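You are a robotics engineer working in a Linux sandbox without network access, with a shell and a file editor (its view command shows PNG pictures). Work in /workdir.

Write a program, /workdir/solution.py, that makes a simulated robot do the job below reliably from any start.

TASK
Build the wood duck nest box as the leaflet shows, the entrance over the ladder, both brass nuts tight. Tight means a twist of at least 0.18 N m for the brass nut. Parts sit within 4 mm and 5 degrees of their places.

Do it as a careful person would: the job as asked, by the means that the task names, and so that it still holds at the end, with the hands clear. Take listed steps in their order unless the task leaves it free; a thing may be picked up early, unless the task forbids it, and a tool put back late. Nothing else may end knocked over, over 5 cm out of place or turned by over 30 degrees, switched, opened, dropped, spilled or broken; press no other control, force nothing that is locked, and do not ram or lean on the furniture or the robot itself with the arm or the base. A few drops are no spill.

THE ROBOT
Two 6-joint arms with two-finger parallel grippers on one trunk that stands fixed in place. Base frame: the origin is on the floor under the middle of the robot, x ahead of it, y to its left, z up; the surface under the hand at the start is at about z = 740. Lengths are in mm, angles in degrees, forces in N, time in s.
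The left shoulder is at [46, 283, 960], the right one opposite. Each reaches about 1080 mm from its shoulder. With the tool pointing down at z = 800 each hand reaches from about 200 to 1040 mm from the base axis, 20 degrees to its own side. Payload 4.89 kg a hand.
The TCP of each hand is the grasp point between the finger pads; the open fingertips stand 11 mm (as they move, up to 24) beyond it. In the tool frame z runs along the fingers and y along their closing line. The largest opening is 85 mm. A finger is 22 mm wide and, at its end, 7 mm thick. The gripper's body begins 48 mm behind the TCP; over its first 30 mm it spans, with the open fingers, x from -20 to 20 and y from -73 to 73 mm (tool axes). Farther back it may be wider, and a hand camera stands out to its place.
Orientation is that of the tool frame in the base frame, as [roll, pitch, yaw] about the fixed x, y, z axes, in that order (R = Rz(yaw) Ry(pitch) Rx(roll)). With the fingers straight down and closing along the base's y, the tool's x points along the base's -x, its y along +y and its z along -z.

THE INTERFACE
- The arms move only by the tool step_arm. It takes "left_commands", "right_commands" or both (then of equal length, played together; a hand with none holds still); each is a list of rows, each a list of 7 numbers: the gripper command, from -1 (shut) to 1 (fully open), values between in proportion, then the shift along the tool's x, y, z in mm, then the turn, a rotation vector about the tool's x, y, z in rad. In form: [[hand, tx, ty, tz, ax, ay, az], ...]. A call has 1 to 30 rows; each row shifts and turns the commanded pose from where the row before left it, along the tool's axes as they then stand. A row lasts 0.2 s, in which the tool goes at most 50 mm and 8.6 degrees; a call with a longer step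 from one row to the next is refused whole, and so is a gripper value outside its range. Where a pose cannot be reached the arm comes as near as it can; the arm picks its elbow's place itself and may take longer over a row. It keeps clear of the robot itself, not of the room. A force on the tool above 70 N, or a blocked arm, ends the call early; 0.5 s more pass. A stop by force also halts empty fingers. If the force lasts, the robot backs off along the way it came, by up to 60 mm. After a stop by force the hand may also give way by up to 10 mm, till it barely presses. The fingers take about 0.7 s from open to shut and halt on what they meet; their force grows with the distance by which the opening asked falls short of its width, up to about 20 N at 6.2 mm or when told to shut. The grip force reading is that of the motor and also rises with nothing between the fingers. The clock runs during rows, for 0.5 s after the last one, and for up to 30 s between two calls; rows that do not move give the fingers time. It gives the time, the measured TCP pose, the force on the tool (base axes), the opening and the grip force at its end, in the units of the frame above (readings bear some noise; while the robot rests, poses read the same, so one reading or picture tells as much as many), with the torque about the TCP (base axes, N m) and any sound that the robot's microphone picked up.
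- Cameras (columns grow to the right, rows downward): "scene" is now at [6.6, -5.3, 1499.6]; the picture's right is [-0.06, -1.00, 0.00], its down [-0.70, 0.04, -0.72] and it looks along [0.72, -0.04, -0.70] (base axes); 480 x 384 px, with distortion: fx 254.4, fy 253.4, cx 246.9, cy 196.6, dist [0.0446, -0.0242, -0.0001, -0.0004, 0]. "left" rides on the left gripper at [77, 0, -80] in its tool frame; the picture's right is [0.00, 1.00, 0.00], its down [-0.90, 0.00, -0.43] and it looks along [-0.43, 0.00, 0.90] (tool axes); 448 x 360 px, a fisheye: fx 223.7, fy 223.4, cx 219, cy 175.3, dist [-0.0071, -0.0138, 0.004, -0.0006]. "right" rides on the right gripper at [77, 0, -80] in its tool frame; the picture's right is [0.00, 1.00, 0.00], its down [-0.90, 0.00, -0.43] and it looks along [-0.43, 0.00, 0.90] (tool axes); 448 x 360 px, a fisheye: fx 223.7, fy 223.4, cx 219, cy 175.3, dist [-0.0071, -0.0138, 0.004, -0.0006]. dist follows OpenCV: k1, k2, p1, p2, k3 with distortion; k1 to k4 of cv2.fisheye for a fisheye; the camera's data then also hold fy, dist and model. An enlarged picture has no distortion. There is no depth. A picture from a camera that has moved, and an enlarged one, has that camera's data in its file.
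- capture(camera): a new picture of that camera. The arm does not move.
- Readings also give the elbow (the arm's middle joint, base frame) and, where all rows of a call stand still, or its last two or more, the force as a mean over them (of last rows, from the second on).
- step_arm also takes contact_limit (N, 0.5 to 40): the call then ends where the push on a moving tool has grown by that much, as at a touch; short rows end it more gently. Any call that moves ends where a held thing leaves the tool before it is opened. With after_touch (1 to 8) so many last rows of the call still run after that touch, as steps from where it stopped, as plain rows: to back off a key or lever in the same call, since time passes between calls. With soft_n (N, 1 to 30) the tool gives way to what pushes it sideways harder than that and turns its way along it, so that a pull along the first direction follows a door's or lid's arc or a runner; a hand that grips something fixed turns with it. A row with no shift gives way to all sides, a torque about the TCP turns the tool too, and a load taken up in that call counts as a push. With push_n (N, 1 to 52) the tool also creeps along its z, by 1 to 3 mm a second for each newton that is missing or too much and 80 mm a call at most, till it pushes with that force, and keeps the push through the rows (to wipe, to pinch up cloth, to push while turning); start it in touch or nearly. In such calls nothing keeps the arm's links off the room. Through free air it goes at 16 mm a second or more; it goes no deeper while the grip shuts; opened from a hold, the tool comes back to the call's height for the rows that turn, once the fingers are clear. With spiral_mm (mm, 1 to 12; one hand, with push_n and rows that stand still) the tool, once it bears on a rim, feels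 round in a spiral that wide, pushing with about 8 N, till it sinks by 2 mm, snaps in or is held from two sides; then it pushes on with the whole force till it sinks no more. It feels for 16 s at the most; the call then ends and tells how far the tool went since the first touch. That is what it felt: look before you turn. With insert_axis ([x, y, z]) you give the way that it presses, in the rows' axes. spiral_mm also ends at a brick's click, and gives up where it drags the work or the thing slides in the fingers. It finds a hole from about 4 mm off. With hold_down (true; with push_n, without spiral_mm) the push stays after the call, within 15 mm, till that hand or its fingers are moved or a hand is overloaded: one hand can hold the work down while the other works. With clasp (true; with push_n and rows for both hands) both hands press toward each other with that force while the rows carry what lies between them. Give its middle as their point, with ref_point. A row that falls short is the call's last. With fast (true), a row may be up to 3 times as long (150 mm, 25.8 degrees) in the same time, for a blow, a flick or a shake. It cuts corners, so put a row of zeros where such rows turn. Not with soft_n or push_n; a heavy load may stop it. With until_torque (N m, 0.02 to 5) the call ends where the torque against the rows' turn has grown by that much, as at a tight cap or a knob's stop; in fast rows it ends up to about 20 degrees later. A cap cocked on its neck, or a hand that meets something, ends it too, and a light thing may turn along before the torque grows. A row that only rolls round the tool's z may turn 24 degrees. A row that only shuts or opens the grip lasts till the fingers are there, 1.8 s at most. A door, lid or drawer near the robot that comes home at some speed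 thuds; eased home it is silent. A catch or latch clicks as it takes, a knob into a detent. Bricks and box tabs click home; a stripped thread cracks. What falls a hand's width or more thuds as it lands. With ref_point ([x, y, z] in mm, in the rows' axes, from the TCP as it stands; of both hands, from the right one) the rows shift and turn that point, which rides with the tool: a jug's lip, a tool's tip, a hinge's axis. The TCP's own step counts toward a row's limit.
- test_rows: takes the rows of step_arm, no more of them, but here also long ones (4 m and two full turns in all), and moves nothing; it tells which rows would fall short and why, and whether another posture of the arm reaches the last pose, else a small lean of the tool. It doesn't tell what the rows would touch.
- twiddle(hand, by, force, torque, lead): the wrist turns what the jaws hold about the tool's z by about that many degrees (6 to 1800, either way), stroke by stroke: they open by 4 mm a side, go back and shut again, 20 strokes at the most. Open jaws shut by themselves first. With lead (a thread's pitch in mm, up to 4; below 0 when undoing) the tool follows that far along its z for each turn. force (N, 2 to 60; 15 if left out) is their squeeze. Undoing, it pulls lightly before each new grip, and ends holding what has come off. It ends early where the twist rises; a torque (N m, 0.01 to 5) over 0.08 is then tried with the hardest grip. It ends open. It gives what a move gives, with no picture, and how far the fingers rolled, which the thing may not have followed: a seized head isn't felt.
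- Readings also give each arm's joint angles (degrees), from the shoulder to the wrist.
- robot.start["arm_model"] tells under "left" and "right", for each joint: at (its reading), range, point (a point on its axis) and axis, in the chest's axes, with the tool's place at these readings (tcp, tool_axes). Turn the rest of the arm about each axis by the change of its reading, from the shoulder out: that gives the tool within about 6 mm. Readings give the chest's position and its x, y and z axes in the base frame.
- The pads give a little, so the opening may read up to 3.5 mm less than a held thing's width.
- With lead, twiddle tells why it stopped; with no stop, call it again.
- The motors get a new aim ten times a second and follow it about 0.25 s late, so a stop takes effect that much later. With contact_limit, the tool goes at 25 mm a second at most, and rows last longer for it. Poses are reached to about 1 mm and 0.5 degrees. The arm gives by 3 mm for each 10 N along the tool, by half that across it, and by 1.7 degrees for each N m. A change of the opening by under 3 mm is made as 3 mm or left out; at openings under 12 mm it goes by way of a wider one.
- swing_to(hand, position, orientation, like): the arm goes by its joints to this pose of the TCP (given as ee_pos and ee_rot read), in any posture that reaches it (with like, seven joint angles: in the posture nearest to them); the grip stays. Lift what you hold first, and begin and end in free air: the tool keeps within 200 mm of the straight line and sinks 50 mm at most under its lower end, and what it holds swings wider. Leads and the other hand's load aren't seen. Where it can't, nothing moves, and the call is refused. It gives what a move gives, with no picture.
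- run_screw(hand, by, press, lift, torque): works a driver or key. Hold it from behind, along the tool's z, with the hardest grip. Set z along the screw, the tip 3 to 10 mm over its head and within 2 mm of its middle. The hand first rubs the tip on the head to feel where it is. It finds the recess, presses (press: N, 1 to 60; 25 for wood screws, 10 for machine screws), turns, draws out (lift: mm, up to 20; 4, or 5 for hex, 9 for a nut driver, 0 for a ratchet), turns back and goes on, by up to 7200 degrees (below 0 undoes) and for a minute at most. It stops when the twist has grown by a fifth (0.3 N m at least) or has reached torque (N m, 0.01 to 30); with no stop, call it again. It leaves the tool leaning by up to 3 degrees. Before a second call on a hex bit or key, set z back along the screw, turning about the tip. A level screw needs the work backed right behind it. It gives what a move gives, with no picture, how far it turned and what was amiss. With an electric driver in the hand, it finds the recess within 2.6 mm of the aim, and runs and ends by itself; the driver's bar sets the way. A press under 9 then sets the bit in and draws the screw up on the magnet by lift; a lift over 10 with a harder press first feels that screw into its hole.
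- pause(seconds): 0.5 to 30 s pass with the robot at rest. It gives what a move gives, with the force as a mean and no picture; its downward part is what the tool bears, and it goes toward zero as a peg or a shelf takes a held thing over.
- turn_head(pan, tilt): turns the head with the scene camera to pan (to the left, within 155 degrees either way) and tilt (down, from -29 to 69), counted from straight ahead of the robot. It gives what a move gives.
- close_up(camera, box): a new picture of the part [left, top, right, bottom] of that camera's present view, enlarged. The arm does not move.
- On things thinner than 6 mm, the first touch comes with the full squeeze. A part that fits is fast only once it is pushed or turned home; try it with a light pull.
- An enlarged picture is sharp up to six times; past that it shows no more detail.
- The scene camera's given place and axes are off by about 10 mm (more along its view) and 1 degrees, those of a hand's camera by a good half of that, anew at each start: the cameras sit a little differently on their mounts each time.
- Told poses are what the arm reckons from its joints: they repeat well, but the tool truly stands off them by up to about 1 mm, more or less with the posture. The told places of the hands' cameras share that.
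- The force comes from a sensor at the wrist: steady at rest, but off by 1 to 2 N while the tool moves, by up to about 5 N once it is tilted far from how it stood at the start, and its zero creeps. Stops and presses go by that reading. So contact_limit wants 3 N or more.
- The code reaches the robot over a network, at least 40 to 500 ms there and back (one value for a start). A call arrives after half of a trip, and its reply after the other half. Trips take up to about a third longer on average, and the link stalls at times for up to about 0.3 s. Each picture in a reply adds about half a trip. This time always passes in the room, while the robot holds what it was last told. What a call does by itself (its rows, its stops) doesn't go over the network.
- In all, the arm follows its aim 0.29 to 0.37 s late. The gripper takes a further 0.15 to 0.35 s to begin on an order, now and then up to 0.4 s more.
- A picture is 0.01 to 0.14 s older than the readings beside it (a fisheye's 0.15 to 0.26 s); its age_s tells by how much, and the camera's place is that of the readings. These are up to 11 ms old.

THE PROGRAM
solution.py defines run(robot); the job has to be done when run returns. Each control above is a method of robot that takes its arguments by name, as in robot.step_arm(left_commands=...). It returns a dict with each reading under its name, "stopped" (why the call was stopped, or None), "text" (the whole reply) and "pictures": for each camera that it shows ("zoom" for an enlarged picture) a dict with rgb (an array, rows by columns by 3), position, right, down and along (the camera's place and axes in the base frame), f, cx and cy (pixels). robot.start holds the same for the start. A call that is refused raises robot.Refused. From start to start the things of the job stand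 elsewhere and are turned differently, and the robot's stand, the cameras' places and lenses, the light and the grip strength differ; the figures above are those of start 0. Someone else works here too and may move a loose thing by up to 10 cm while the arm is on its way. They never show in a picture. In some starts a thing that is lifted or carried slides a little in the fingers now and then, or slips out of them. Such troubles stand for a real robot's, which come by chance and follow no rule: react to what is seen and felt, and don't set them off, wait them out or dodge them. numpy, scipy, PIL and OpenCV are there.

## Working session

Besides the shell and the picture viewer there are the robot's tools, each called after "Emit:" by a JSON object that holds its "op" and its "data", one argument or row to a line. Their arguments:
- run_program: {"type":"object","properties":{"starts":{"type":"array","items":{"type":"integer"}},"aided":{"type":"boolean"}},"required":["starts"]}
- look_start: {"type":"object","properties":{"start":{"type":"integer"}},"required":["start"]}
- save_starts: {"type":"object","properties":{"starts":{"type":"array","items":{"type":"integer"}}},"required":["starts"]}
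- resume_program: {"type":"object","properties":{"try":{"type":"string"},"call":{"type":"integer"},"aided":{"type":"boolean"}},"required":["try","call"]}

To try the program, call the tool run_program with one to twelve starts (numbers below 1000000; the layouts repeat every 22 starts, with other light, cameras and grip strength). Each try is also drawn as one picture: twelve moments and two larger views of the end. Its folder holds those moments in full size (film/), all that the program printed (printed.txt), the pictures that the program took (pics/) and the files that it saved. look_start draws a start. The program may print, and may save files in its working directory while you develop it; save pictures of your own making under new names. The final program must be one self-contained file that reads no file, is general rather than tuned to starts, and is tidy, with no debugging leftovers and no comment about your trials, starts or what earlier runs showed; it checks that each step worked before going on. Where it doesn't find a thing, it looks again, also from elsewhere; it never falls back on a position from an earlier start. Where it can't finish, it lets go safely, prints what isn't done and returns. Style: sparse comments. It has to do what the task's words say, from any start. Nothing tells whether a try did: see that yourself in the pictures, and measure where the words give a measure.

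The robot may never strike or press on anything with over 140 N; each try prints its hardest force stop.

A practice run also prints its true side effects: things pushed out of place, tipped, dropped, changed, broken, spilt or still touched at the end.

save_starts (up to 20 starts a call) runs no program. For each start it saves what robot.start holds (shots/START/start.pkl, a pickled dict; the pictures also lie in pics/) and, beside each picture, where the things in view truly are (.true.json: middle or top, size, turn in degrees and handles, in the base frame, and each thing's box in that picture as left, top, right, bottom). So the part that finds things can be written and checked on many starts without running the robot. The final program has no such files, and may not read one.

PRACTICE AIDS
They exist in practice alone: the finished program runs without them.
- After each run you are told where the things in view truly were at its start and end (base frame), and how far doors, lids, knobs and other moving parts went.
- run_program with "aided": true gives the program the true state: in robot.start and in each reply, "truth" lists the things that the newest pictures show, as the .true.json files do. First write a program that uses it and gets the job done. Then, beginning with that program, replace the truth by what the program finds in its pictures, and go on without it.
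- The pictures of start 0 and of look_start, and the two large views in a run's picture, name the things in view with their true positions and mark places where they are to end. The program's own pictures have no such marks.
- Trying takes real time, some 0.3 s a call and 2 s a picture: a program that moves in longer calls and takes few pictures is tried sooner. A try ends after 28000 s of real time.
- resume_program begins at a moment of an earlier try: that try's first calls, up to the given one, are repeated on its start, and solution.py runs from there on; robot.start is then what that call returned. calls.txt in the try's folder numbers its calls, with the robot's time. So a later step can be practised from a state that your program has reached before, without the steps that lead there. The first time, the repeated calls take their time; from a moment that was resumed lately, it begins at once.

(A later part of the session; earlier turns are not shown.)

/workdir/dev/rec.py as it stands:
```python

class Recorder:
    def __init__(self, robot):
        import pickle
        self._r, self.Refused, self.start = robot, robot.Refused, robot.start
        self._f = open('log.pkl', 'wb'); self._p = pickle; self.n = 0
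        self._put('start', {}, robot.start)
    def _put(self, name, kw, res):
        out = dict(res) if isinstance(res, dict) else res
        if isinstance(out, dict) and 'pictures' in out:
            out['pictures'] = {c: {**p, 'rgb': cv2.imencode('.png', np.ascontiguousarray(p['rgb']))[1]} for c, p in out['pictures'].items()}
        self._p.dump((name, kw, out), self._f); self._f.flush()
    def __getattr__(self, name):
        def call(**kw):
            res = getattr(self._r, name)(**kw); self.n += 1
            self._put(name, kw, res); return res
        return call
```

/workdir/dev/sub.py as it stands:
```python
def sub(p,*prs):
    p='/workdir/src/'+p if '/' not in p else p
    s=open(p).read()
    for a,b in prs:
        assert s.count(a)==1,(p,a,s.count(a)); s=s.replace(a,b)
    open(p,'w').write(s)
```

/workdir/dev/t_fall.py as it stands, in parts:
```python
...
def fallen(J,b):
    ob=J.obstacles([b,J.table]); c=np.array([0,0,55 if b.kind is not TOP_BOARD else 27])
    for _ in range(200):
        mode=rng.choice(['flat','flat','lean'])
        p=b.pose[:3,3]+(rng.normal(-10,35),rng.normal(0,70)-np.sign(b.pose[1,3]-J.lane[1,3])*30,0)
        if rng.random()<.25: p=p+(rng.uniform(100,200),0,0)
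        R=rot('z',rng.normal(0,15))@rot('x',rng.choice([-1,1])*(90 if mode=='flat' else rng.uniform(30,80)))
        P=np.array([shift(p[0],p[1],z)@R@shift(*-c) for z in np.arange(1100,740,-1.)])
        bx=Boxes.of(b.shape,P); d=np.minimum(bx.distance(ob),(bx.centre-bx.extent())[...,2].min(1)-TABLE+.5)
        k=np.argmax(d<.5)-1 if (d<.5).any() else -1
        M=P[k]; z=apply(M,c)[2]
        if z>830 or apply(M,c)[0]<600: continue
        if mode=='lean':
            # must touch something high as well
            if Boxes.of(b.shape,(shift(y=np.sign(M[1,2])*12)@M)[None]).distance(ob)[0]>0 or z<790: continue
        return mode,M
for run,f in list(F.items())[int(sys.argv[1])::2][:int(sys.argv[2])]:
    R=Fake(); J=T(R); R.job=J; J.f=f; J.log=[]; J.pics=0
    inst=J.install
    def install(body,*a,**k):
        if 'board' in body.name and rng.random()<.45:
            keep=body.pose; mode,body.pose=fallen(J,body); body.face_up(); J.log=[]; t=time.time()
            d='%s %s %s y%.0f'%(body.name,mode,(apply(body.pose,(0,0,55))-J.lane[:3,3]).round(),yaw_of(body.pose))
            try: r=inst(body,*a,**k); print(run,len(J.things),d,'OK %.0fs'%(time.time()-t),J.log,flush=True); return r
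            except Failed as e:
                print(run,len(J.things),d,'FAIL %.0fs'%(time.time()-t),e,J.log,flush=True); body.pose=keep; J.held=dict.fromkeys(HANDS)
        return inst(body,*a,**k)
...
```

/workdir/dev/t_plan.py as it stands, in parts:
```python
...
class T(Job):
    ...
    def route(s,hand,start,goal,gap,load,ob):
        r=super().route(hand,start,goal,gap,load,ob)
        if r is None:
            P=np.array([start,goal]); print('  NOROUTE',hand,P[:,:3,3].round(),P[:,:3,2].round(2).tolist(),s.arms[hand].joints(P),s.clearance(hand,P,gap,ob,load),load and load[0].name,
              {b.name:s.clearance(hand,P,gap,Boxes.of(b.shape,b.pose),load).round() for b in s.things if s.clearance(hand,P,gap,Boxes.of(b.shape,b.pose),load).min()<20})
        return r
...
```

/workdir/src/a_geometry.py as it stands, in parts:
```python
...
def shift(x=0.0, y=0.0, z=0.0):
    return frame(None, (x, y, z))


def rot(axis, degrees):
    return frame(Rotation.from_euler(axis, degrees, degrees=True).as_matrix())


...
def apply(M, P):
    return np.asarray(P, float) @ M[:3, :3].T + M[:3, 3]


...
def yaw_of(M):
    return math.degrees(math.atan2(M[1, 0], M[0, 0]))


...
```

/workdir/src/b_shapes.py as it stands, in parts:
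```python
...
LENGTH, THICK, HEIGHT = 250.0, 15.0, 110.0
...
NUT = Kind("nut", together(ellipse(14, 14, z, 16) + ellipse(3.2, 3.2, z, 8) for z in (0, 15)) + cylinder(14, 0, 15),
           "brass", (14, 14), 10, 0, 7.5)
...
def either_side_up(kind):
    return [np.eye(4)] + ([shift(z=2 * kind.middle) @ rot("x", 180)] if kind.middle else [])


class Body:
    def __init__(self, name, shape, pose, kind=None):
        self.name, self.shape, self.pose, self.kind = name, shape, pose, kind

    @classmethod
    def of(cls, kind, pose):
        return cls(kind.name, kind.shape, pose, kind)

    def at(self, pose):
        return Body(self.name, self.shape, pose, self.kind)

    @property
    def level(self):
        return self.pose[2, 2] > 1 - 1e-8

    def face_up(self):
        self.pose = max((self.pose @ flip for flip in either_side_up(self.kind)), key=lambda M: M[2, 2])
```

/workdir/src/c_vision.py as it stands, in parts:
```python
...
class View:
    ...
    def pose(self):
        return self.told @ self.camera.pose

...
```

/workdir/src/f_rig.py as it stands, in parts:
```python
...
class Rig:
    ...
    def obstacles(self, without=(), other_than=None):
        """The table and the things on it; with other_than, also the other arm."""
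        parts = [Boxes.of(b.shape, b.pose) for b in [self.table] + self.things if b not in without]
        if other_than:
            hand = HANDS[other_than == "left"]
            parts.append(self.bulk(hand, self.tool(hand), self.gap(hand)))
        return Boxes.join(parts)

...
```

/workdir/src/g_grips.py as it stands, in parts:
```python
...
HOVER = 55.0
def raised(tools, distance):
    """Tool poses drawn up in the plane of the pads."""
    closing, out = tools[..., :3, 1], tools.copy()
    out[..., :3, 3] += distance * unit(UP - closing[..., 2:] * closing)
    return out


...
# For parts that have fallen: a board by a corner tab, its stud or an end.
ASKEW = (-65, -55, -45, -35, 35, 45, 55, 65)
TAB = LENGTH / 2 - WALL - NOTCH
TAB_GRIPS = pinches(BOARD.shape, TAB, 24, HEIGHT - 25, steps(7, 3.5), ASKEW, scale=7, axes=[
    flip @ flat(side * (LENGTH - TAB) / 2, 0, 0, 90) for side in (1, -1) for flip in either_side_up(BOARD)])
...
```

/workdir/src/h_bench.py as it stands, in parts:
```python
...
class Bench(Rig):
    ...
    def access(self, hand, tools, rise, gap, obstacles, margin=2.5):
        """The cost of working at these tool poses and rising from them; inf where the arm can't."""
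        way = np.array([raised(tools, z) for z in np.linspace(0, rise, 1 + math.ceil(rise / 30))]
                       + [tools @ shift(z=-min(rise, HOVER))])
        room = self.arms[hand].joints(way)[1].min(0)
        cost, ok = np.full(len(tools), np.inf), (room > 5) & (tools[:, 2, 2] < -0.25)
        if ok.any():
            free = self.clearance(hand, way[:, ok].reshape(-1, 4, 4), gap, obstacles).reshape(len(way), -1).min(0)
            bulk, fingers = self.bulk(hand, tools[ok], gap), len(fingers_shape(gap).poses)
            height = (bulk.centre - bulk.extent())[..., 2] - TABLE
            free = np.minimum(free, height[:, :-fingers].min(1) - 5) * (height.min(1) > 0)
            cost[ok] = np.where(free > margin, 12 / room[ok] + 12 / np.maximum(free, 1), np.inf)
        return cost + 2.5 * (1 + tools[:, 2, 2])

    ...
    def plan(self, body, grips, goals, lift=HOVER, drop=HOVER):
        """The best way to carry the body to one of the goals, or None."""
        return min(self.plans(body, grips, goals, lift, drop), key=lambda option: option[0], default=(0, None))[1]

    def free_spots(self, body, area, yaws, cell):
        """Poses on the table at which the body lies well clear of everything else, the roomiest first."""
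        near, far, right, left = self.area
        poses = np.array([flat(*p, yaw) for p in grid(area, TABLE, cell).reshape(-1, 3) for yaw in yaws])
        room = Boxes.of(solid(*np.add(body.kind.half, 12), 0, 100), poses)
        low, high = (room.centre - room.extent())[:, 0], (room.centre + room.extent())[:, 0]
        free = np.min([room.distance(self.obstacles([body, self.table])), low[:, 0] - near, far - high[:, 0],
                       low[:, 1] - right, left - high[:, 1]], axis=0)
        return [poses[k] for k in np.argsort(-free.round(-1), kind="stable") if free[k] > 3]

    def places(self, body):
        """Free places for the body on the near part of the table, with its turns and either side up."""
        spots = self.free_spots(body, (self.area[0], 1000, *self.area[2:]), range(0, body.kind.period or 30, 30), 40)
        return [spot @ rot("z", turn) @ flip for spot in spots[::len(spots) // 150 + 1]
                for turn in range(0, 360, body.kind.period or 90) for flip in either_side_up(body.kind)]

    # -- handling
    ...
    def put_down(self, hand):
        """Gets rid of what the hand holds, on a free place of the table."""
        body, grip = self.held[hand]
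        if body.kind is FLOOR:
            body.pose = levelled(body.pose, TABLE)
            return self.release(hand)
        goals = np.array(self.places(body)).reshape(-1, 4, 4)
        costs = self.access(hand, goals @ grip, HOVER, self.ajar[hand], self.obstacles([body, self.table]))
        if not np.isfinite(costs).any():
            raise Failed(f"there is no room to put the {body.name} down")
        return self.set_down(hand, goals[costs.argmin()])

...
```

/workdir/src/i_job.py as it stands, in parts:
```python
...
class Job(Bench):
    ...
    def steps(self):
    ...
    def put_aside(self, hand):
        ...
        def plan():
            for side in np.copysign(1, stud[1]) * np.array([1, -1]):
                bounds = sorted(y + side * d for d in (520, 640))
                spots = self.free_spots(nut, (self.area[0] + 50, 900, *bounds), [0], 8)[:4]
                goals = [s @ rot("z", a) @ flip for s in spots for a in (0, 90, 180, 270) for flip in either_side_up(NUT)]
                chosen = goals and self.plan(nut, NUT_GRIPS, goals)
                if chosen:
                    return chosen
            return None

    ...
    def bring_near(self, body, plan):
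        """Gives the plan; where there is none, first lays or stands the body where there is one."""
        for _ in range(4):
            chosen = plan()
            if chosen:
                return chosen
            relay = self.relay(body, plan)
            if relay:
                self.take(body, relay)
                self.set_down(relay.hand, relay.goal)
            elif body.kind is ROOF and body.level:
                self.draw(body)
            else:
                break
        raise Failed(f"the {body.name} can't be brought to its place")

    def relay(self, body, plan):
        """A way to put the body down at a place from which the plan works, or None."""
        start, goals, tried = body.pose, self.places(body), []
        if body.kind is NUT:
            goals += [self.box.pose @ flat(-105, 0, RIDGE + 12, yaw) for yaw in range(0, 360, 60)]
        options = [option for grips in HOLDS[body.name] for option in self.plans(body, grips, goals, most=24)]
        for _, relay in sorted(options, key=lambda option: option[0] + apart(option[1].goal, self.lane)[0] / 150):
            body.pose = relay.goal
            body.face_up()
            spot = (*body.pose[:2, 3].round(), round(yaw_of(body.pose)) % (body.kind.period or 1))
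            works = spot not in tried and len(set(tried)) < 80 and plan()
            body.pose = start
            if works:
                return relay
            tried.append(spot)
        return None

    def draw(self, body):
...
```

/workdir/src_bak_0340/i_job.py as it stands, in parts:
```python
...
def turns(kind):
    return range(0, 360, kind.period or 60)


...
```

```bash
cd /workdir/dev; cat > x.py <<'E'
from sub import sub
sub('g_grips.py',('ASKEW = (-65, -55, -45, -35, 35, 45, 55, 65)\n','ASKEW = [side * tilt for side in (1, -1) for tilt in (35, 45, 55, 65, 78, 90)]\n'),
('HEIGHT - 25, steps(7, 3.5)','HEIGHT - 23, steps(7, 3.5)'))
sub('b_shapes.py',('''class Body:''','''def on_either_face(kind):
    """How a board lies on the table."""
    middle = np.ptp(kind.shape.edges[..., 2]) / 2
    return [shift(z=THICK / 2) @ rot("x", turn) @ shift(z=-middle) for turn in (90, -90)]


class Body:'''))
sub('h_bench.py',('''    def free_spots(self, body, area, yaws, cell):
        """Poses on the table at which the body lies well clear of everything else, the roomiest first."""
''','''    def free_spots(self, body, half, area, yaws, cell):
        """Poses on the table at which such an outline lies well clear of all but the body, the roomiest first."""
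'''),('np.add(body.kind.half, 12)','np.add(half, 12)'),
('''    def places(self, body):
        """Free places for the body on the near part of the table, with its turns and either side up."""
        spots = self.free_spots(body, (self.area[0], 1000, *self.area[2:]), range(0, body.kind.period or 30, 30), 40)
        return [spot @ rot("z", turn) @ flip for spot in spots[::len(spots) // 150 + 1]
                for turn in range(0, 360, body.kind.period or 90) for flip in either_side_up(body.kind)]
''','''    def places(self, body, attitudes):
        """Free places on the near part of the table for the body in these attitudes, with its turns."""
        half = np.abs(apply(attitudes[0], body.shape.edges)).max((0, 1))[:2]
        spots = self.free_spots(body, half, (self.area[0], 1000, *self.area[2:]), range(0, body.kind.period or 30, 30), 40)
        return [spot @ rot("z", turn) @ attitude for spot in spots[::len(spots) // 150 + 1]
                for turn in range(0, 360, body.kind.period or 90) for attitude in attitudes]
'''),('np.array(self.places(body)).reshape','np.array(self.places(body, either_side_up(body.kind))).reshape'),
('return cost + 2.5 * (1 + tools[:, 2, 2])','return cost + 2.5 * (1 + tools[:, 2, 2]) + 12 * np.maximum(tools[:, 2, 2] + 0.7, 0)'))
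sub('i_job.py',('self.free_spots(nut, (','self.free_spots(nut, NUT.half, ('),
('''            relay = self.relay(body, plan)
''','''            standing = functools.partial(self.relay, body, either_side_up(body.kind), plan, 60)
            relay = standing()
            if not relay and body.kind.colour == "cedar":
                relay = self.relay(body, on_either_face(body.kind), standing, 8)
'''),
('''    def relay(self, body, plan):
        """A way to put the body down at a place from which the plan works, or None."""
        start, goals, tried = body.pose, self.places(body), []
''','''    def relay(self, body, attitudes, plan, most):
        """A way to put the body down at a place from which the plan works, or None."""
        start, goals, tried = body.pose, self.places(body, attitudes), set()
'''),
('''            body.pose = relay.goal
            body.face_up()
            spot = (*body.pose[:2, 3].round(), round(yaw_of(body.pose)) % (body.kind.period or 1))
            works = spot not in tried and len(set(tried)) < 80 and plan()
            body.pose = start
            if works:
                return relay
            tried.append(spot)
        return None
''','''            spot = (*relay.goal[:2, 3].round(), round(yaw_of(relay.goal)) % (body.kind.period or 1))
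            if spot in tried or len(tried) >= most:
                continue
            tried.add(spot)
            body.pose = relay.goal
            body.face_up()
            works, body.pose = plan(), start
            if works and self.route(relay.hand, raised(start @ relay.grip, HOVER), shift(z=35) @ relay.goal @ relay.grip,
                                    relay.grips.width, (body, relay.grip), self.obstacles([body])):
                return relay
        return None
'''))
s=open('t_fall.py').read().replace("        return mode,M\n","        return mode,M\n    return 'same',b.pose\n").replace('rng.random()<.45','rng.random()<.6')
open('t_fall.py','w').write(s)
E
python x.py; (timeout 560 python t_fall.py 0 7 > /tmp/p1.txt 2>&1 & timeout 560 python t_fall.py 1 7 > /tmp/p2.txt 2>&1; wait); cat /tmp/p1.txt /tmp/p2.txt | grep -c OK; cat /tmp/p1.txt /tmp/p2.txt | grep -E "FAIL|Error|'.*'.*'.*'.*'.*'" | cut -c1-260; cat /tmp/p1.txt | grep OK | head -20 | cut -c1-200
```

```text
110
006_start0 17 wall board flat [ -24. -228.   38.] y21 OK 5s ['wal:r x-116 t0 r52/34 c11/13->919,18,60', 'wal:l x116 t25 r15/21 c12/40->847,590,180', 'wal:l x13 t7 r66/49 c40/40']
006_start0 17 wall board flat [   5. -253.   38.] y26 FAIL 3s the wall board can't be brought to its place []
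006_start4 18 wall board flat [-25. 289.  38.] y3 OK 4s ['wal:l x116 t0 r63/46 c7/17->940,-58,150', 'wal:l x116 t25 r31/15 c25/6->727,630,180', 'wal:l x55 t0 r70/70 c40/16']
006_start4 15 wall board flat [-23. 349.  38.] y2 OK 4s ['wal:l x116 t12 r58/38 c11/19->994,38,150', 'wal:l x116 t25 r31/15 c25/6->727,630,180', 'wal:l x11 t0 r69/38 c40/40']
006_start4 9 top board flat [ 214. -427.    8.] y-21 OK 3s ['top:r x-0 t0 r12/18 c27/40->990,-410,150', 'top:r x-0 t45 r27/58 c21/27->847,-250,-90', 'top:r x10 t14 r55/41 c15/36']
007_start5 17 wall board flat [ 104. -240.   40.] y22 FAIL 1s the wall board can't be brought to its place []
007_start5 10 top board flat [ 201. -465.   20.] y18 FAIL 0s the top board can't be brought to its place []
007_start9 20 wall board flat [ 240. -230.   20.] y-1 OK 2s ['wal:r x-116 t0 r46/53 c19/14->942,-90,90', 'wal:r x-116 t25 r60/27 c5/40->807,-610,0', 'wal:r x-11 t0 r69/70 c40/40']
007_start9 18 wall board flat [209. 329.  40.] y9 OK 3s ['wal:l x-116 t0 r61/16 c13/21->940,158,30', 'wal:l x116 t35 r12/16 c23/8->967,110,180', 'wal:l x57 t7 r41/68 c16/17']
007_start9 15 wall board flat [  8. 328.  38.] y5 OK 7s ['wal:l x116 t12 r56/29 c7/15->940,-58,150', 'wal:l x116 t25 r20/7 c25/36->847,150,0', 'wal:l x44 t0 r41/30 c11/34']
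007_start12 22 wall board flat [ 35. 118.  82.] y4 OK 3s ['wal:l x116 t0 r39/22 c40/40->832,-10,90', 'wal:l x116 t25 r61/30 c4/40->847,550,180', 'wal:l x64 t28 r55/48 c30/17']
007_start12 18 wall board flat [  10. -239.   38.] y-2 FAIL 2s the wall board can't be brought to its place []
007_start12 16 wall board flat [ 149. -227.   38.] y15 OK 2s ['wal:r x-116 t0 r65/45 c10/10->967,-115,0', 'wal:r x-116 t35 r35/62 c4/8->847,-170,90', 'wal:r x-26 t14 r52/57 c22/40']
007_start12 16 wall board flat [ -5. 288.  38.] y2 FAIL 2s the wall board can't be brought to its place []
007_start12 10 top board flat [ -17. -508.   38.] y1 FAIL 25s no clear way for the right arm ['top:r x0 t45 r31/34 c16/26->607,270,90']
007_start14 20 wall board flat [ 163. -178.   38.] y7 OK 1s ['wal:r x-116 t0 r65/36 c6/37->994,-98,30', 'wal:r x-116 t25 r21/18 c40/40->967,-490,120', 'wal:r x7 t21 r42/50 c40/40']
007_start14 12 wall board flat [ -0. 372.  38.] y-14 FAIL 20s no clear way for the left arm ['wal:l x116 t45 r33/9 c5/34->607,-290,-90']
007_start16 23 wall board flat [196.  85.  28.] y-19 FAIL 0s the wall board can't be brought to its place []
007_start16 15 wall board flat [ 24. 301.  38.] y2 OK 4s ['wal:l x116 t12 r55/38 c10/19->994,38,150', 'wal:l x116 t25 r31/15 c25/6->727,630,180', 'wal:l x11 t0 r69/38 c40/40']
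006_start2 18 wall board flat [ -5. 285.  38.] y0 OK 7s ['wal:l x116 t0 r60/9 c10/19->919,58,-120', 'wal:l x-116 t25 r24/18 c4/40->847,550,0', 'wal:l x-57 t7 r67/68 c34/17']
006_start2 17 wall board flat [  14. -235.   38.] y-1 FAIL 3s the wall board can't be brought to its place []
006_start2 14 wall board flat [  22. -341.   38.] y1 FAIL 3s the wall board can't be brought to its place []
007_start7 22 wall board flat [189. -55.  28.] y5 FAIL 0s the wall board can't be brought to its place []
007_start7 18 wall board flat [-54. 284.  38.] y-5 OK 3s ['wal:r x-116 t0 r37/22 c15/40->942,-90,90', 'wal:r x-116 t25 r61/30 c7/40->807,-610,0', 'wal:r x-57 t7 r67/58 c40/17']
007_start7 16 wall board flat [ -23. -255.   38.] y-8 OK 2s ['wal:r x-116 t0 r50/22 c30/40->942,-90,90', 'wal:r x-116 t25 r61/6 c7/24->967,-130,0', 'wal:r x-15 t14 r32/57 c22/40']
007_start7 16 wall board flat [136. 320.  40.] y4 FAIL 0s the wall board can't be brought to its place []
       [-21.07,  60.06,  73.04, 186.52,  45.16, 152.38]]), array([36.62, 22.62])) [10.22 18.71] wall board {'top board': array([40., 19.]), 'floor': array([13., 40.]), 'leaflet': array([10., 40.])}
       [  5.23,  69.61,  28.93,  98.54,  90.  ,   5.23]]), array([ 8.86, 25.86])) [10.22 25.  ] wall board {'wall board': array([40.,  7.]), 'floor': array([13., 25.]), 'leaflet': array([10., 40.])}
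       [ 17.91,  65.12,  37.99, 103.11,  90.  ,  17.91]]), array([39.38, 35.99])) [10.22 17.  ] wall board {'wall board': array([40.,  7.]), 'floor': array([13., 17.]), 'leaflet': array([10., 40.])}
       [   6.16,   66.86,   34.05,   96.01,   79.04, -114.31]]), array([28.1 , 32.05])) [10.22 24.25] wall board {'wall board': array([40., 11.]), 'floor': array([13., 24.]), 'leaflet': array([10., 40.])}
007_start10 20 wall board flat [206. 109.  20.] y10 FAIL 3s the wall board can't be brought to its place []
007_start10 19 wall board flat [  7. 286.  38.] y4 FAIL 2s the wall board can't be brought to its place []
007_start13 20 wall board flat [ 182. -163.   38.] y31 OK 4s ['wal:r x-116 t0 r60/21 c4/13->1015,-38,60', 'wal:l x116 t25 r18/20 c25/40->847,550,180', 'wal:l x11 t0 r61/59 c36/40']
007_start13 18 wall board flat [224. 302.  39.] y3 OK 3s ['wal:l x-116 t0 r59/16 c12/21->940,158,30', 'wal:l x116 t35 r12/16 c14/8->967,110,180', 'wal:l x57 t7 r41/68 c16/17']
007_start13 17 wall board flat [ -28. -214.   38.] y0 OK 2s ['wal:r x-116 t0 r54/35 c12/19->994,-138,30', 'wal:r x-116 t25 r20/20 c36/40->967,-490,120', 'wal:r x15 t14 r37/65 c33/40']
007_start13 16 wall board flat [ 162. -308.   39.] y-6 OK 2s ['wal:r x-116 t0 r64/39 c7/15->982,-90,90', 'wal:r x-116 t25 r55/5 c19/18->967,-130,0', 'wal:r x-37 t14 r9/57 c22/40']
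007_start13 15 wall board flat [-16. 354.  38.] y2 OK 7s ['wal:l x-116 t12 r51/19 c21/39->1015,2,-120', 'wal:l x-116 t25 r21/20 c21/40->847,550,0', 'wal:l x-13 t7 r66/30 c35/40']
007_start15 19 wall board flat [-67. 274.  38.] y-2 FAIL 5s the wall board can't be brought to its place []
007_start17 21 wall board flat [ 152. -181.   38.] y12 FAIL 0s the wall board can't be brought to its place []
007_start17 15 entrance board flat [127. 256.  39.] y-9 FAIL 1s the entrance board can't be brought to its place []
006_start0 21 wall board lean [ 127. -188.   87.] y3 OK 0s ['wal:r x24 t46 r16/68 c12/40']
006_start0 20 wall board lean [   4. -187.   81.] y-18 OK 0s ['wal:l x64 t33 r24/64 c5/31']
006_start0 19 wall board lean [-45. 284.  82.] y2 OK 3s ['wal:l x-116 t3 r49/20 c12/40->927,110,-120', 'wal:r x22 t35 r32/36 c34/40']
006_start0 18 wall board lean [-23. 308.  59.] y-4 OK 1s ['wal:l x116 t2 r64/32 c7/40->727,590,180', 'wal:l x55 t0 r66/70 c40/16']
006_start0 17 wall board flat [ -24. -228.   38.] y21 OK 5s ['wal:r x-116 t0 r52/34 c11/13->919,18,60', 'wal:l x116 t25 r15/21 c12/40->847,590,180', 'wal:l x13 t7 r66/49 c40/40']
006_start0 15 wall board lean [ 32. 260.  87.] y-13 OK 2s ['wal:l x-116 t3 r64/35 c32/8->847,150,0', 'wal:l x44 t0 r35/19 c8/34']
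006_start0 11 wall board lean [-13. 426.  77.] y-0 OK 0s ['wal:l x-31 t48 r23/16 c14/40']
006_start0 9 top board flat [ -19. -407.   38.] y12 OK 1s ['top:r x-0 t35 r35/64 c4/23->847,-210,-90', 'top:r x8 t7 r58/49 c16/36']
006_start4 22 wall board flat [ 57. 118.  83.] y-6 OK 1s ['wal:l x116 t35 r37/15 c4/30->967,-10,180', 'wal:l x73 t21 r58/47 c16/17']
006_start4 20 wall board lean [  11. -212.   61.] y7 OK 2s ['wal:l x-116 t19 r53/49 c7/25->927,-50,-120', 'wal:r x22 t35 r32/38 c40/40']
006_start4 18 wall board flat [-25. 289.  38.] y3 OK 4s ['wal:l x116 t0 r63/46 c7/17->940,-58,150', 'wal:l x116 t25 r31/15 c25/6->727,630,180', 'wal:l x55 t0 r70/70 c40/16']
006_start4 17 wall board lean [ -60. -223.   81.] y-11 OK 2s ['wal:r x116 t4 r57/61 c22/22->847,-130,-90', 'wal:r x42 t28 r43/56 c12/40']
006_start4 16 wall board flat [ -38. -225.   38.] y-1 OK 1s ['wal:r x-116 t25 r45/30 c13/38->927,-410,120', 'wal:r x-7 t14 r40/52 c16/40']
006_start4 15 wall board flat [-23. 349.  38.] y2 OK 4s ['wal:l x116 t12 r58/38 c11/19->994,38,150', 'wal:l x116 t25 r31/15 c25/6->727,630,180', 'wal:l x11 t0 r69/38 c40/40']
006_start4 12 wall board lean [   3. -529.   52.] y-0 OK 2s ['wal:r x116 t8 r59/60 c12/40->847,-170,-90', 'wal:r x26 t14 r46/46 c22/40']
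006_start4 9 top board flat [ 214. -427.    8.] y-21 OK 3s ['top:r x-0 t0 r12/18 c27/40->990,-410,150', 'top:r x-0 t45 r27/58 c21/27->847,-250,-90', 'top:r x10 t14 r55/41 c15/36']
007_start5 21 wall board flat [  33. -118.   82.] y16 OK 1s ['wal:r x116 t45 r21/26 c20/35->967,-10,180', 'wal:l x9 t28 r35/55 c17/40']
007_start5 19 wall board lean [257. 353.  75.] y21 OK 1s ['wal:l x-116 t12 r35/35 c33/27->967,-10,0', 'wal:r x-33 t35 r35/36 c40/40']
007_start5 15 wall board flat [-19. 324.  38.] y-17 OK 1s ['wal:l x-116 t25 r45/27 c15/40->847,550,0', 'wal:l x-13 t7 r66/30 c35/40']
007_start5 14 entrance board flat [  1. 169.  38.] y8 OK 2s ['ent:l x-116 t45 r25/68 c19/37->847,110,-90', 'ent:l x-26 t14 r56/66 c20/40']
```

```bash
cd /workdir; sed -n '/def bring_near/,/def draw/p' src/i_job.py; sed -n '/def access/,/def confirm/p' src/h_bench.py; grep -c . /tmp/p1.txt /tmp/p2.txt; cat /tmp/p1.txt /tmp/p2.txt | grep -c FAIL
```

```text
    def bring_near(self, body, plan):
        """Gives the plan; where there is none, first lays or stands the body where there is one."""
        for _ in range(4):
            chosen = plan()
            if chosen:
                return chosen
            standing = functools.partial(self.relay, body, either_side_up(body.kind), plan, 60)
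            relay = standing()
            if not relay and body.kind.colour == "cedar":
                relay = self.relay(body, on_either_face(body.kind), standing, 8)
            if relay:
                self.take(body, relay)
                self.set_down(relay.hand, relay.goal)
            elif body.kind is ROOF and body.level:
                self.draw(body)
            else:
                break
        raise Failed(f"the {body.name} can't be brought to its place")

    def relay(self, body, attitudes, plan, most):
        """A way to put the body down at a place from which the plan works, or None."""
        start, goals, tried = body.pose, self.places(body, attitudes), set()
        if body.kind is NUT:
            goals += [self.box.pose @ flat(-105, 0, RIDGE + 12, yaw) for yaw in range(0, 360, 60)]
        options = [option for grips in HOLDS[body.name] for option in self.plans(body, grips, goals, most=24)]
        for _, relay in sorted(options, key=lambda option: option[0] + apart(option[1].goal, self.lane)[0] / 150):
            spot = (*relay.goal[:2, 3].round(), round(yaw_of(relay.goal)) % (body.kind.period or 1))
            if spot in tried or len(tried) >= most:
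                continue
            tried.add(spot)
            body.pose = relay.goal
            body.face_up()
            works, body.pose = plan(), start
            if works and self.route(relay.hand, raised(start @ relay.grip, HOVER), shift(z=35) @ relay.goal @ relay.grip,
                                    relay.grips.width, (body, relay.grip), self.obstacles([body])):
                return relay
        return None

    def draw(self, body):
    def access(self, hand, tools, rise, gap, obstacles, margin=2.5):
        """The cost of working at these tool poses and rising from them; inf where the arm can't."""
        way = np.array([raised(tools, z) for z in np.linspace(0, rise, 1 + math.ceil(rise / 30))]
                       + [tools @ shift(z=-min(rise, HOVER))])
        room = self.arms[hand].joints(way)[1].min(0)
        cost, ok = np.full(len(tools), np.inf), (room > 5) & (tools[:, 2, 2] < -0.25)
        if ok.any():
            free = self.clearance(hand, way[:, ok].reshape(-1, 4, 4), gap, obstacles).reshape(len(way), -1).min(0)
            bulk, fingers = self.bulk(hand, tools[ok], gap), len(fingers_shape(gap).poses)
            height = (bulk.centre - bulk.extent())[..., 2] - TABLE
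            free = np.minimum(free, height[:, :-fingers].min(1) - 5) * (height.min(1) > 0)
            cost[ok] = np.where(free > margin, 12 / room[ok] + 12 / np.maximum(free, 1), np.inf)
        return cost + 2.5 * (1 + tools[:, 2, 2]) + 12 * np.maximum(tools[:, 2, 2] + 0.7, 0)

    def plans(self, body, grips, goals, lift=HOVER, drop=HOVER, most=None):
        """For each goal that the body can be carried to, the cost and the best plan."""
        obstacles, goals = self.obstacles([body, self.table]), np.array(goals)
        best = [(np.inf, None)] * len(goals)
        for hand in HANDS:
            costs = grips.costs + self.access(hand, body.pose @ grips.poses, lift, grips.opening, obstacles)
            usable = np.argsort(costs)[:np.isfinite(costs).sum()]
            usable = usable[::math.ceil(len(usable) / most) or 1] if most else usable
            if len(usable):
                tools = (goals[:, None] @ grips.poses[usable]).reshape(-1, 4, 4)
                total = costs[usable] + self.access(hand, tools, drop, grips.opening, obstacles).reshape(len(goals), -1)
                for k, row in enumerate(total):
                    if row.min() < best[k][0]:
                        best[k] = row.min(), Plan(hand, grips, grips.poses[usable[row.argmin()]], goals[k])
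        return [option for option in best if option[1]]

    def plan(self, body, grips, goals, lift=HOVER, drop=HOVER):
        """The best way to carry the body to one of the goals, or None."""
        return min(self.plans(body, grips, goals, lift, drop), key=lambda option: option[0], default=(0, None))[1]

    def free_spots(self, body, half, area, yaws, cell):
        """Poses on the table at which such an outline lies well clear of all but the body, the roomiest first."""
        near, far, right, left = self.area
        poses = np.array([flat(*p, yaw) for p in grid(area, TABLE, cell).reshape(-1, 3) for yaw in yaws])
        room = Boxes.of(solid(*np.add(half, 12), 0, 100), poses)
        low, high = (room.centre - room.extent())[:, 0], (room.centre + room.extent())[:, 0]
        free = np.min([room.distance(self.obstacles([body, self.table])), low[:, 0] - near, far - high[:, 0],
                       low[:, 1] - right, left - high[:, 1]], axis=0)
        return [poses[k] for k in np.argsort(-free.round(-1), kind="stable") if free[k] > 3]

    def places(self, body, attitudes):
        """Free places on the near part of the table for the body in these attitudes, with its turns."""
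        half = np.abs(apply(attitudes[0], body.shape.edges)).max((0, 1))[:2]
        spots = self.free_spots(body, half, (self.area[0], 1000, *self.area[2:]), range(0, body.kind.period or 30, 30), 40)
        return [spot @ rot("z", turn) @ attitude for spot in spots[::len(spots) // 150 + 1]
                for turn in range(0, 360, body.kind.period or 90) for attitude in attitudes]

    # -- handling

    def confirm(self, hand, body):
/tmp/p1.txt:63
/tmp/p2.txt:109
17
```

```bash
cd /workdir; ls; ls dev src; wc -l src/*.py; cat dev/mk.py dev/build.sh
```

```text
dev
pics
runs
shots
solution.py
src
src_bak_0340
start0
dev:
base.py
build.sh
dbg.py
fitlog.py
found.pkl
hook.py
lib.py
logs.py
mk.py
mont.py
mounts.pkl
rec.py
sub.py
t_bias.py
t_cal.py
t_d2.py
t_dbg.py
t_dims.py
t_fall.py
t_find.py
t_kin.py
t_plan.py
t_rack.py
t_seek.py
t_tab.py
t_tone.py
t_view.py
v
x.py
x_look.py
x_lost.py

src:
a_geometry.py
b_shapes.py
c_vision.py
d_finding.py
d_seek.py
e_arms.py
f_rig.py
g_grips.py
h_bench.py
i_job.py
   95 src/a_geometry.py
  167 src/b_shapes.py
  258 src/c_vision.py
  154 src/d_finding.py
  153 src/d_seek.py
  146 src/e_arms.py
  175 src/f_rig.py
   72 src/g_grips.py
  274 src/h_bench.py
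  429 src/i_job.py
 1923 total
"""mk.py LAST [run step] [-q] : development solution.py; prints the call to resume at"""
import sys, glob, base64, os
quick='-q' in sys.argv; argv=[a for a in sys.argv if a!='-q']
last=int(argv[1]); cp=''
if len(argv)>2:
    b=open(f'/workdir/runs/{argv[2]}/check{argv[3]}.bin','rb').read(); cp=base64.b64encode(b).decode()
    print([l.strip() for l in open(f'/workdir/runs/{argv[2]}/printed.txt') if f'== {argv[3]} ' in l])
s=''.join(open(f).read() for f in sorted(glob.glob('/workdir/src/[a-y]_*.py'))+['/workdir/dev/rec.py','/workdir/dev/dbg.py'])
s+=f'LAST={last}\nQUICK={quick}\nCHECKPOINT={cp!r}\n'+open('/workdir/dev/hook.py').read()
compile(s,'solution.py','exec'); open('/workdir/solution.py','w').write(s)
#!/bin/bash
# usage: build.sh [extra files...]  -> /workdir/solution.py
cd /workdir; cat src/[a-y]_*.py "$@" > solution.py; python -c "import ast;ast.parse(open('solution.py').read())"; wc -l solution.py
```

```bash
cd /workdir; cat dev/dbg.py dev/hook.py dev/rec.py
```

```text
# ================= development only
import pickle, io, base64, zlib, traceback, time as _time
class _P(pickle.Pickler):
    def persistent_id(self, o):
        if isinstance(o, Recorder): return 'ROBOT'
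        return _NAMES.get(id(o))
class _U(pickle.Unpickler):
    def persistent_load(self, n): return None if n == 'ROBOT' else globals()[n]
def dumps(o):
    global _NAMES
    _NAMES = {id(v): k for k, v in globals().items() if isinstance(v, (Shape, Kind, Grips)) or isinstance(v, type) and v in (Shape, Body, Camera, View, Arm, Job, Plan, Boxes)}
    f = io.BytesIO(); _P(f).dump(o); return zlib.compress(f.getvalue(), 1)
def loads(b): return _U(io.BytesIO(zlib.decompress(b))).load()
LOG = {'on': False, 'rec': None, 'n0': 0}
def _v(a, n=1): return '[' + ' '.join(f'{x:.{n}f}' for x in a) + ']'
def say(*a): print(f"{LOG['rec'].n + LOG['n0']:4d}", *a, flush=True)
_fit = fit
def fit(views, loose, others=(), reach=6.0):
    if not LOG['on']: return _fit(views, loose, others, reach)
    for v in views: v.__dict__.pop('tones', None)
    with open('fits.pkl', 'ab') as f: pickle.dump((LOG['rec'].n + LOG['n0'], dumps((views, loose, list(others), reach))), f)
    before = {b: b.pose for b in loose}
    out = _fit(views, loose, others, reach)
    say('   fit', ' | '.join(f"{b.name} {_v(untwist(inv(before[b]) @ b.pose))} {out[b][0]:.2f}/{out[b][1]}" for b in out))
    return out
def _wrap(name, after):
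    old = getattr(Job, name)
    def new(self, *a, **k):
        r = old(self, *a, **k); after(self, r, *a, **k); return r
    setattr(Job, name, new)
def _call(self, r, name, **k):
    hand = k.get('hand') or ('left' if 'left_commands' in k else 'right')
    opts = {a: b for a, b in k.items() if 'commands' not in a and a != 'insert_axis'}
    if r or name != 'step_arm' or 'push_n' in k:
        say('  ', name, hand, opts, _v(self.state[hand + '_ee_pos']), 'F', _v(self.force(hand)), 'gap', self.gap(hand), '->', 'CONTACT' if r and 'as much as was asked' in r else r, '|', self.state['text'].split('\nclock')[0][:260].replace('\n', ' ') if name != 'step_arm' or 'spiral_mm' in k else '')
_wrap('call', _call)
_wrap('take', lambda s, r, b, g, p: say('  took', b.name, p.hand, 'at', _v(b.pose[:3, 3]), f'{yaw_of(b.pose):.0f}', 'grip', _v(p.grip[:3, 3]), _v(p.grip[:3, 2], 2), 'off', _v(untwist(inv(p.grip) @ s.held[p.hand][1])), 'gap', s.gap(p.hand)))
_wrap('seat', lambda s, r, h, place, *a, **k: say('  seat', r, _v(untwist(inv(s.box.pose @ place) @ s.held[h][0].pose)), 'box', _v(s.box.pose[:3, 3]), f'{yaw_of(s.box.pose):.1f}'))
def run(robot):
    robot = LOG['rec'] = Recorder(robot); first = 0
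    if CHECKPOINT:
        first, LOG['n0'], job = loads(base64.b64decode(CHECKPOINT)); job.robot = robot; job.state = robot.start
    else:
        job = Job(robot)
    try:
        for k, (name, step) in enumerate(job.steps()):
            if k < first: continue
            LOG['on'] = k > 0
            job.state = {a: b for a, b in job.state.items() if a != 'pictures'}
            open(f'check{k}.bin', 'wb').write(dumps((k, robot.n + LOG['n0'], job)))
            say(f"== {k} {name}  t={job.state['clock']:.0f} real={_time.time() % 100000:.0f}")
            if k >= LAST: return
            step()
            if k == 0: say(' | '.join(f"{b.name} {_v(b.pose[:2, 3], 0)} {yaw_of(b.pose):.0f}" for b in job.things if 'board' not in b.name), _v(job.area, 0))
    except Failed as e:
        say('FAILED', e)
    except Exception:
        traceback.print_exc(file=__import__('sys').stdout)

def _truth(self, res):
    return {(t['name'], tuple(t['centre'])): t for t in res.get('truth', [])}
def _persist(self, body, action):
    for attempt in range(5):
        rest = body.pose
        try:
            return action()
        except Missing as trouble:
            say('TROUBLE', trouble)
            if body.kind is None: raise
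            body.pose = self.search(body.kind, body.pose, body).pose
            say('  refound', _v(untwist(inv(rest) @ body.pose)))
        except Lost as trouble:
            say('TROUBLE', trouble, 'from', _v(rest[:3, 3]), f'{yaw_of(rest):.0f}', 'stop at', _v(body.pose[:3, 3]), f'{yaw_of(body.pose):.0f}', self.state.get('heard'))
            drop, body.pose = body.pose, rest
            others = [b for b in self.things if b is not body]
            spot = (*((drop + rest)[:2, 3] / 2), TABLE + 40)
            views, used = [], []
            for _ in range(3):
                hand, pose = self.viewpoint(spot, used)
                self.call_up(hand); self.go(hand, pose); used.append((pose @ CAMERA)[:3, 3])
                views.append(self.look(hand, [99, 5, 339, 215]))
            r = self.robot.capture(camera='scene')
            say('  truth', [(t['name'], t['centre'], t['yaw'], t['tilt']) for t in r.get('truth', []) if np.linalg.norm(np.subtract(t['centre'][:2], spot[:2])) < 160])
            open(f'lost{LOG["rec"].n}.bin', 'wb').write(dumps((views, body, drop, others)))
            if body.kind:
                found = find(views, self.area, body.kind, others)
                if not found: raise Failed('not flat')
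                body.pose = found.pose
            else:
                share, count = fit(views, {body: [5, 2, 1, 2, 0.5, 1]}, others, reach=6)[body]
                if share < 0.7: raise Failed('not in the slot')
    raise Failed('too often')
Job.persist = _persist
if QUICK:
    def _tighten(self, hand, place):
        nut = self.held[hand][0]
        self.release(hand, UPRIGHT_GRIPS.opening, 22)
        self.things.remove(nut); self.box.shape += nut.shape.at(shift(z=5) @ place)
    Job.tighten = _tighten

class Recorder:
    def __init__(self, robot):
        import pickle
        self._r, self.Refused, self.start = robot, robot.Refused, robot.start
        self._f = open('log.pkl', 'wb'); self._p = pickle; self.n = 0
        self._put('start', {}, robot.start)
    def _put(self, name, kw, res):
        out = dict(res) if isinstance(res, dict) else res
        if isinstance(out, dict) and 'pictures' in out:
            out['pictures'] = {c: {**p, 'rgb': cv2.imencode('.png', np.ascontiguousarray(p['rgb']))[1]} for c, p in out['pictures'].items()}
        self._p.dump((name, kw, out), self._f); self._f.flush()
    def __getattr__(self, name):
        def call(**kw):
            res = getattr(self._r, name)(**kw); self.n += 1
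            self._put(name, kw, res); return res
        return call
```

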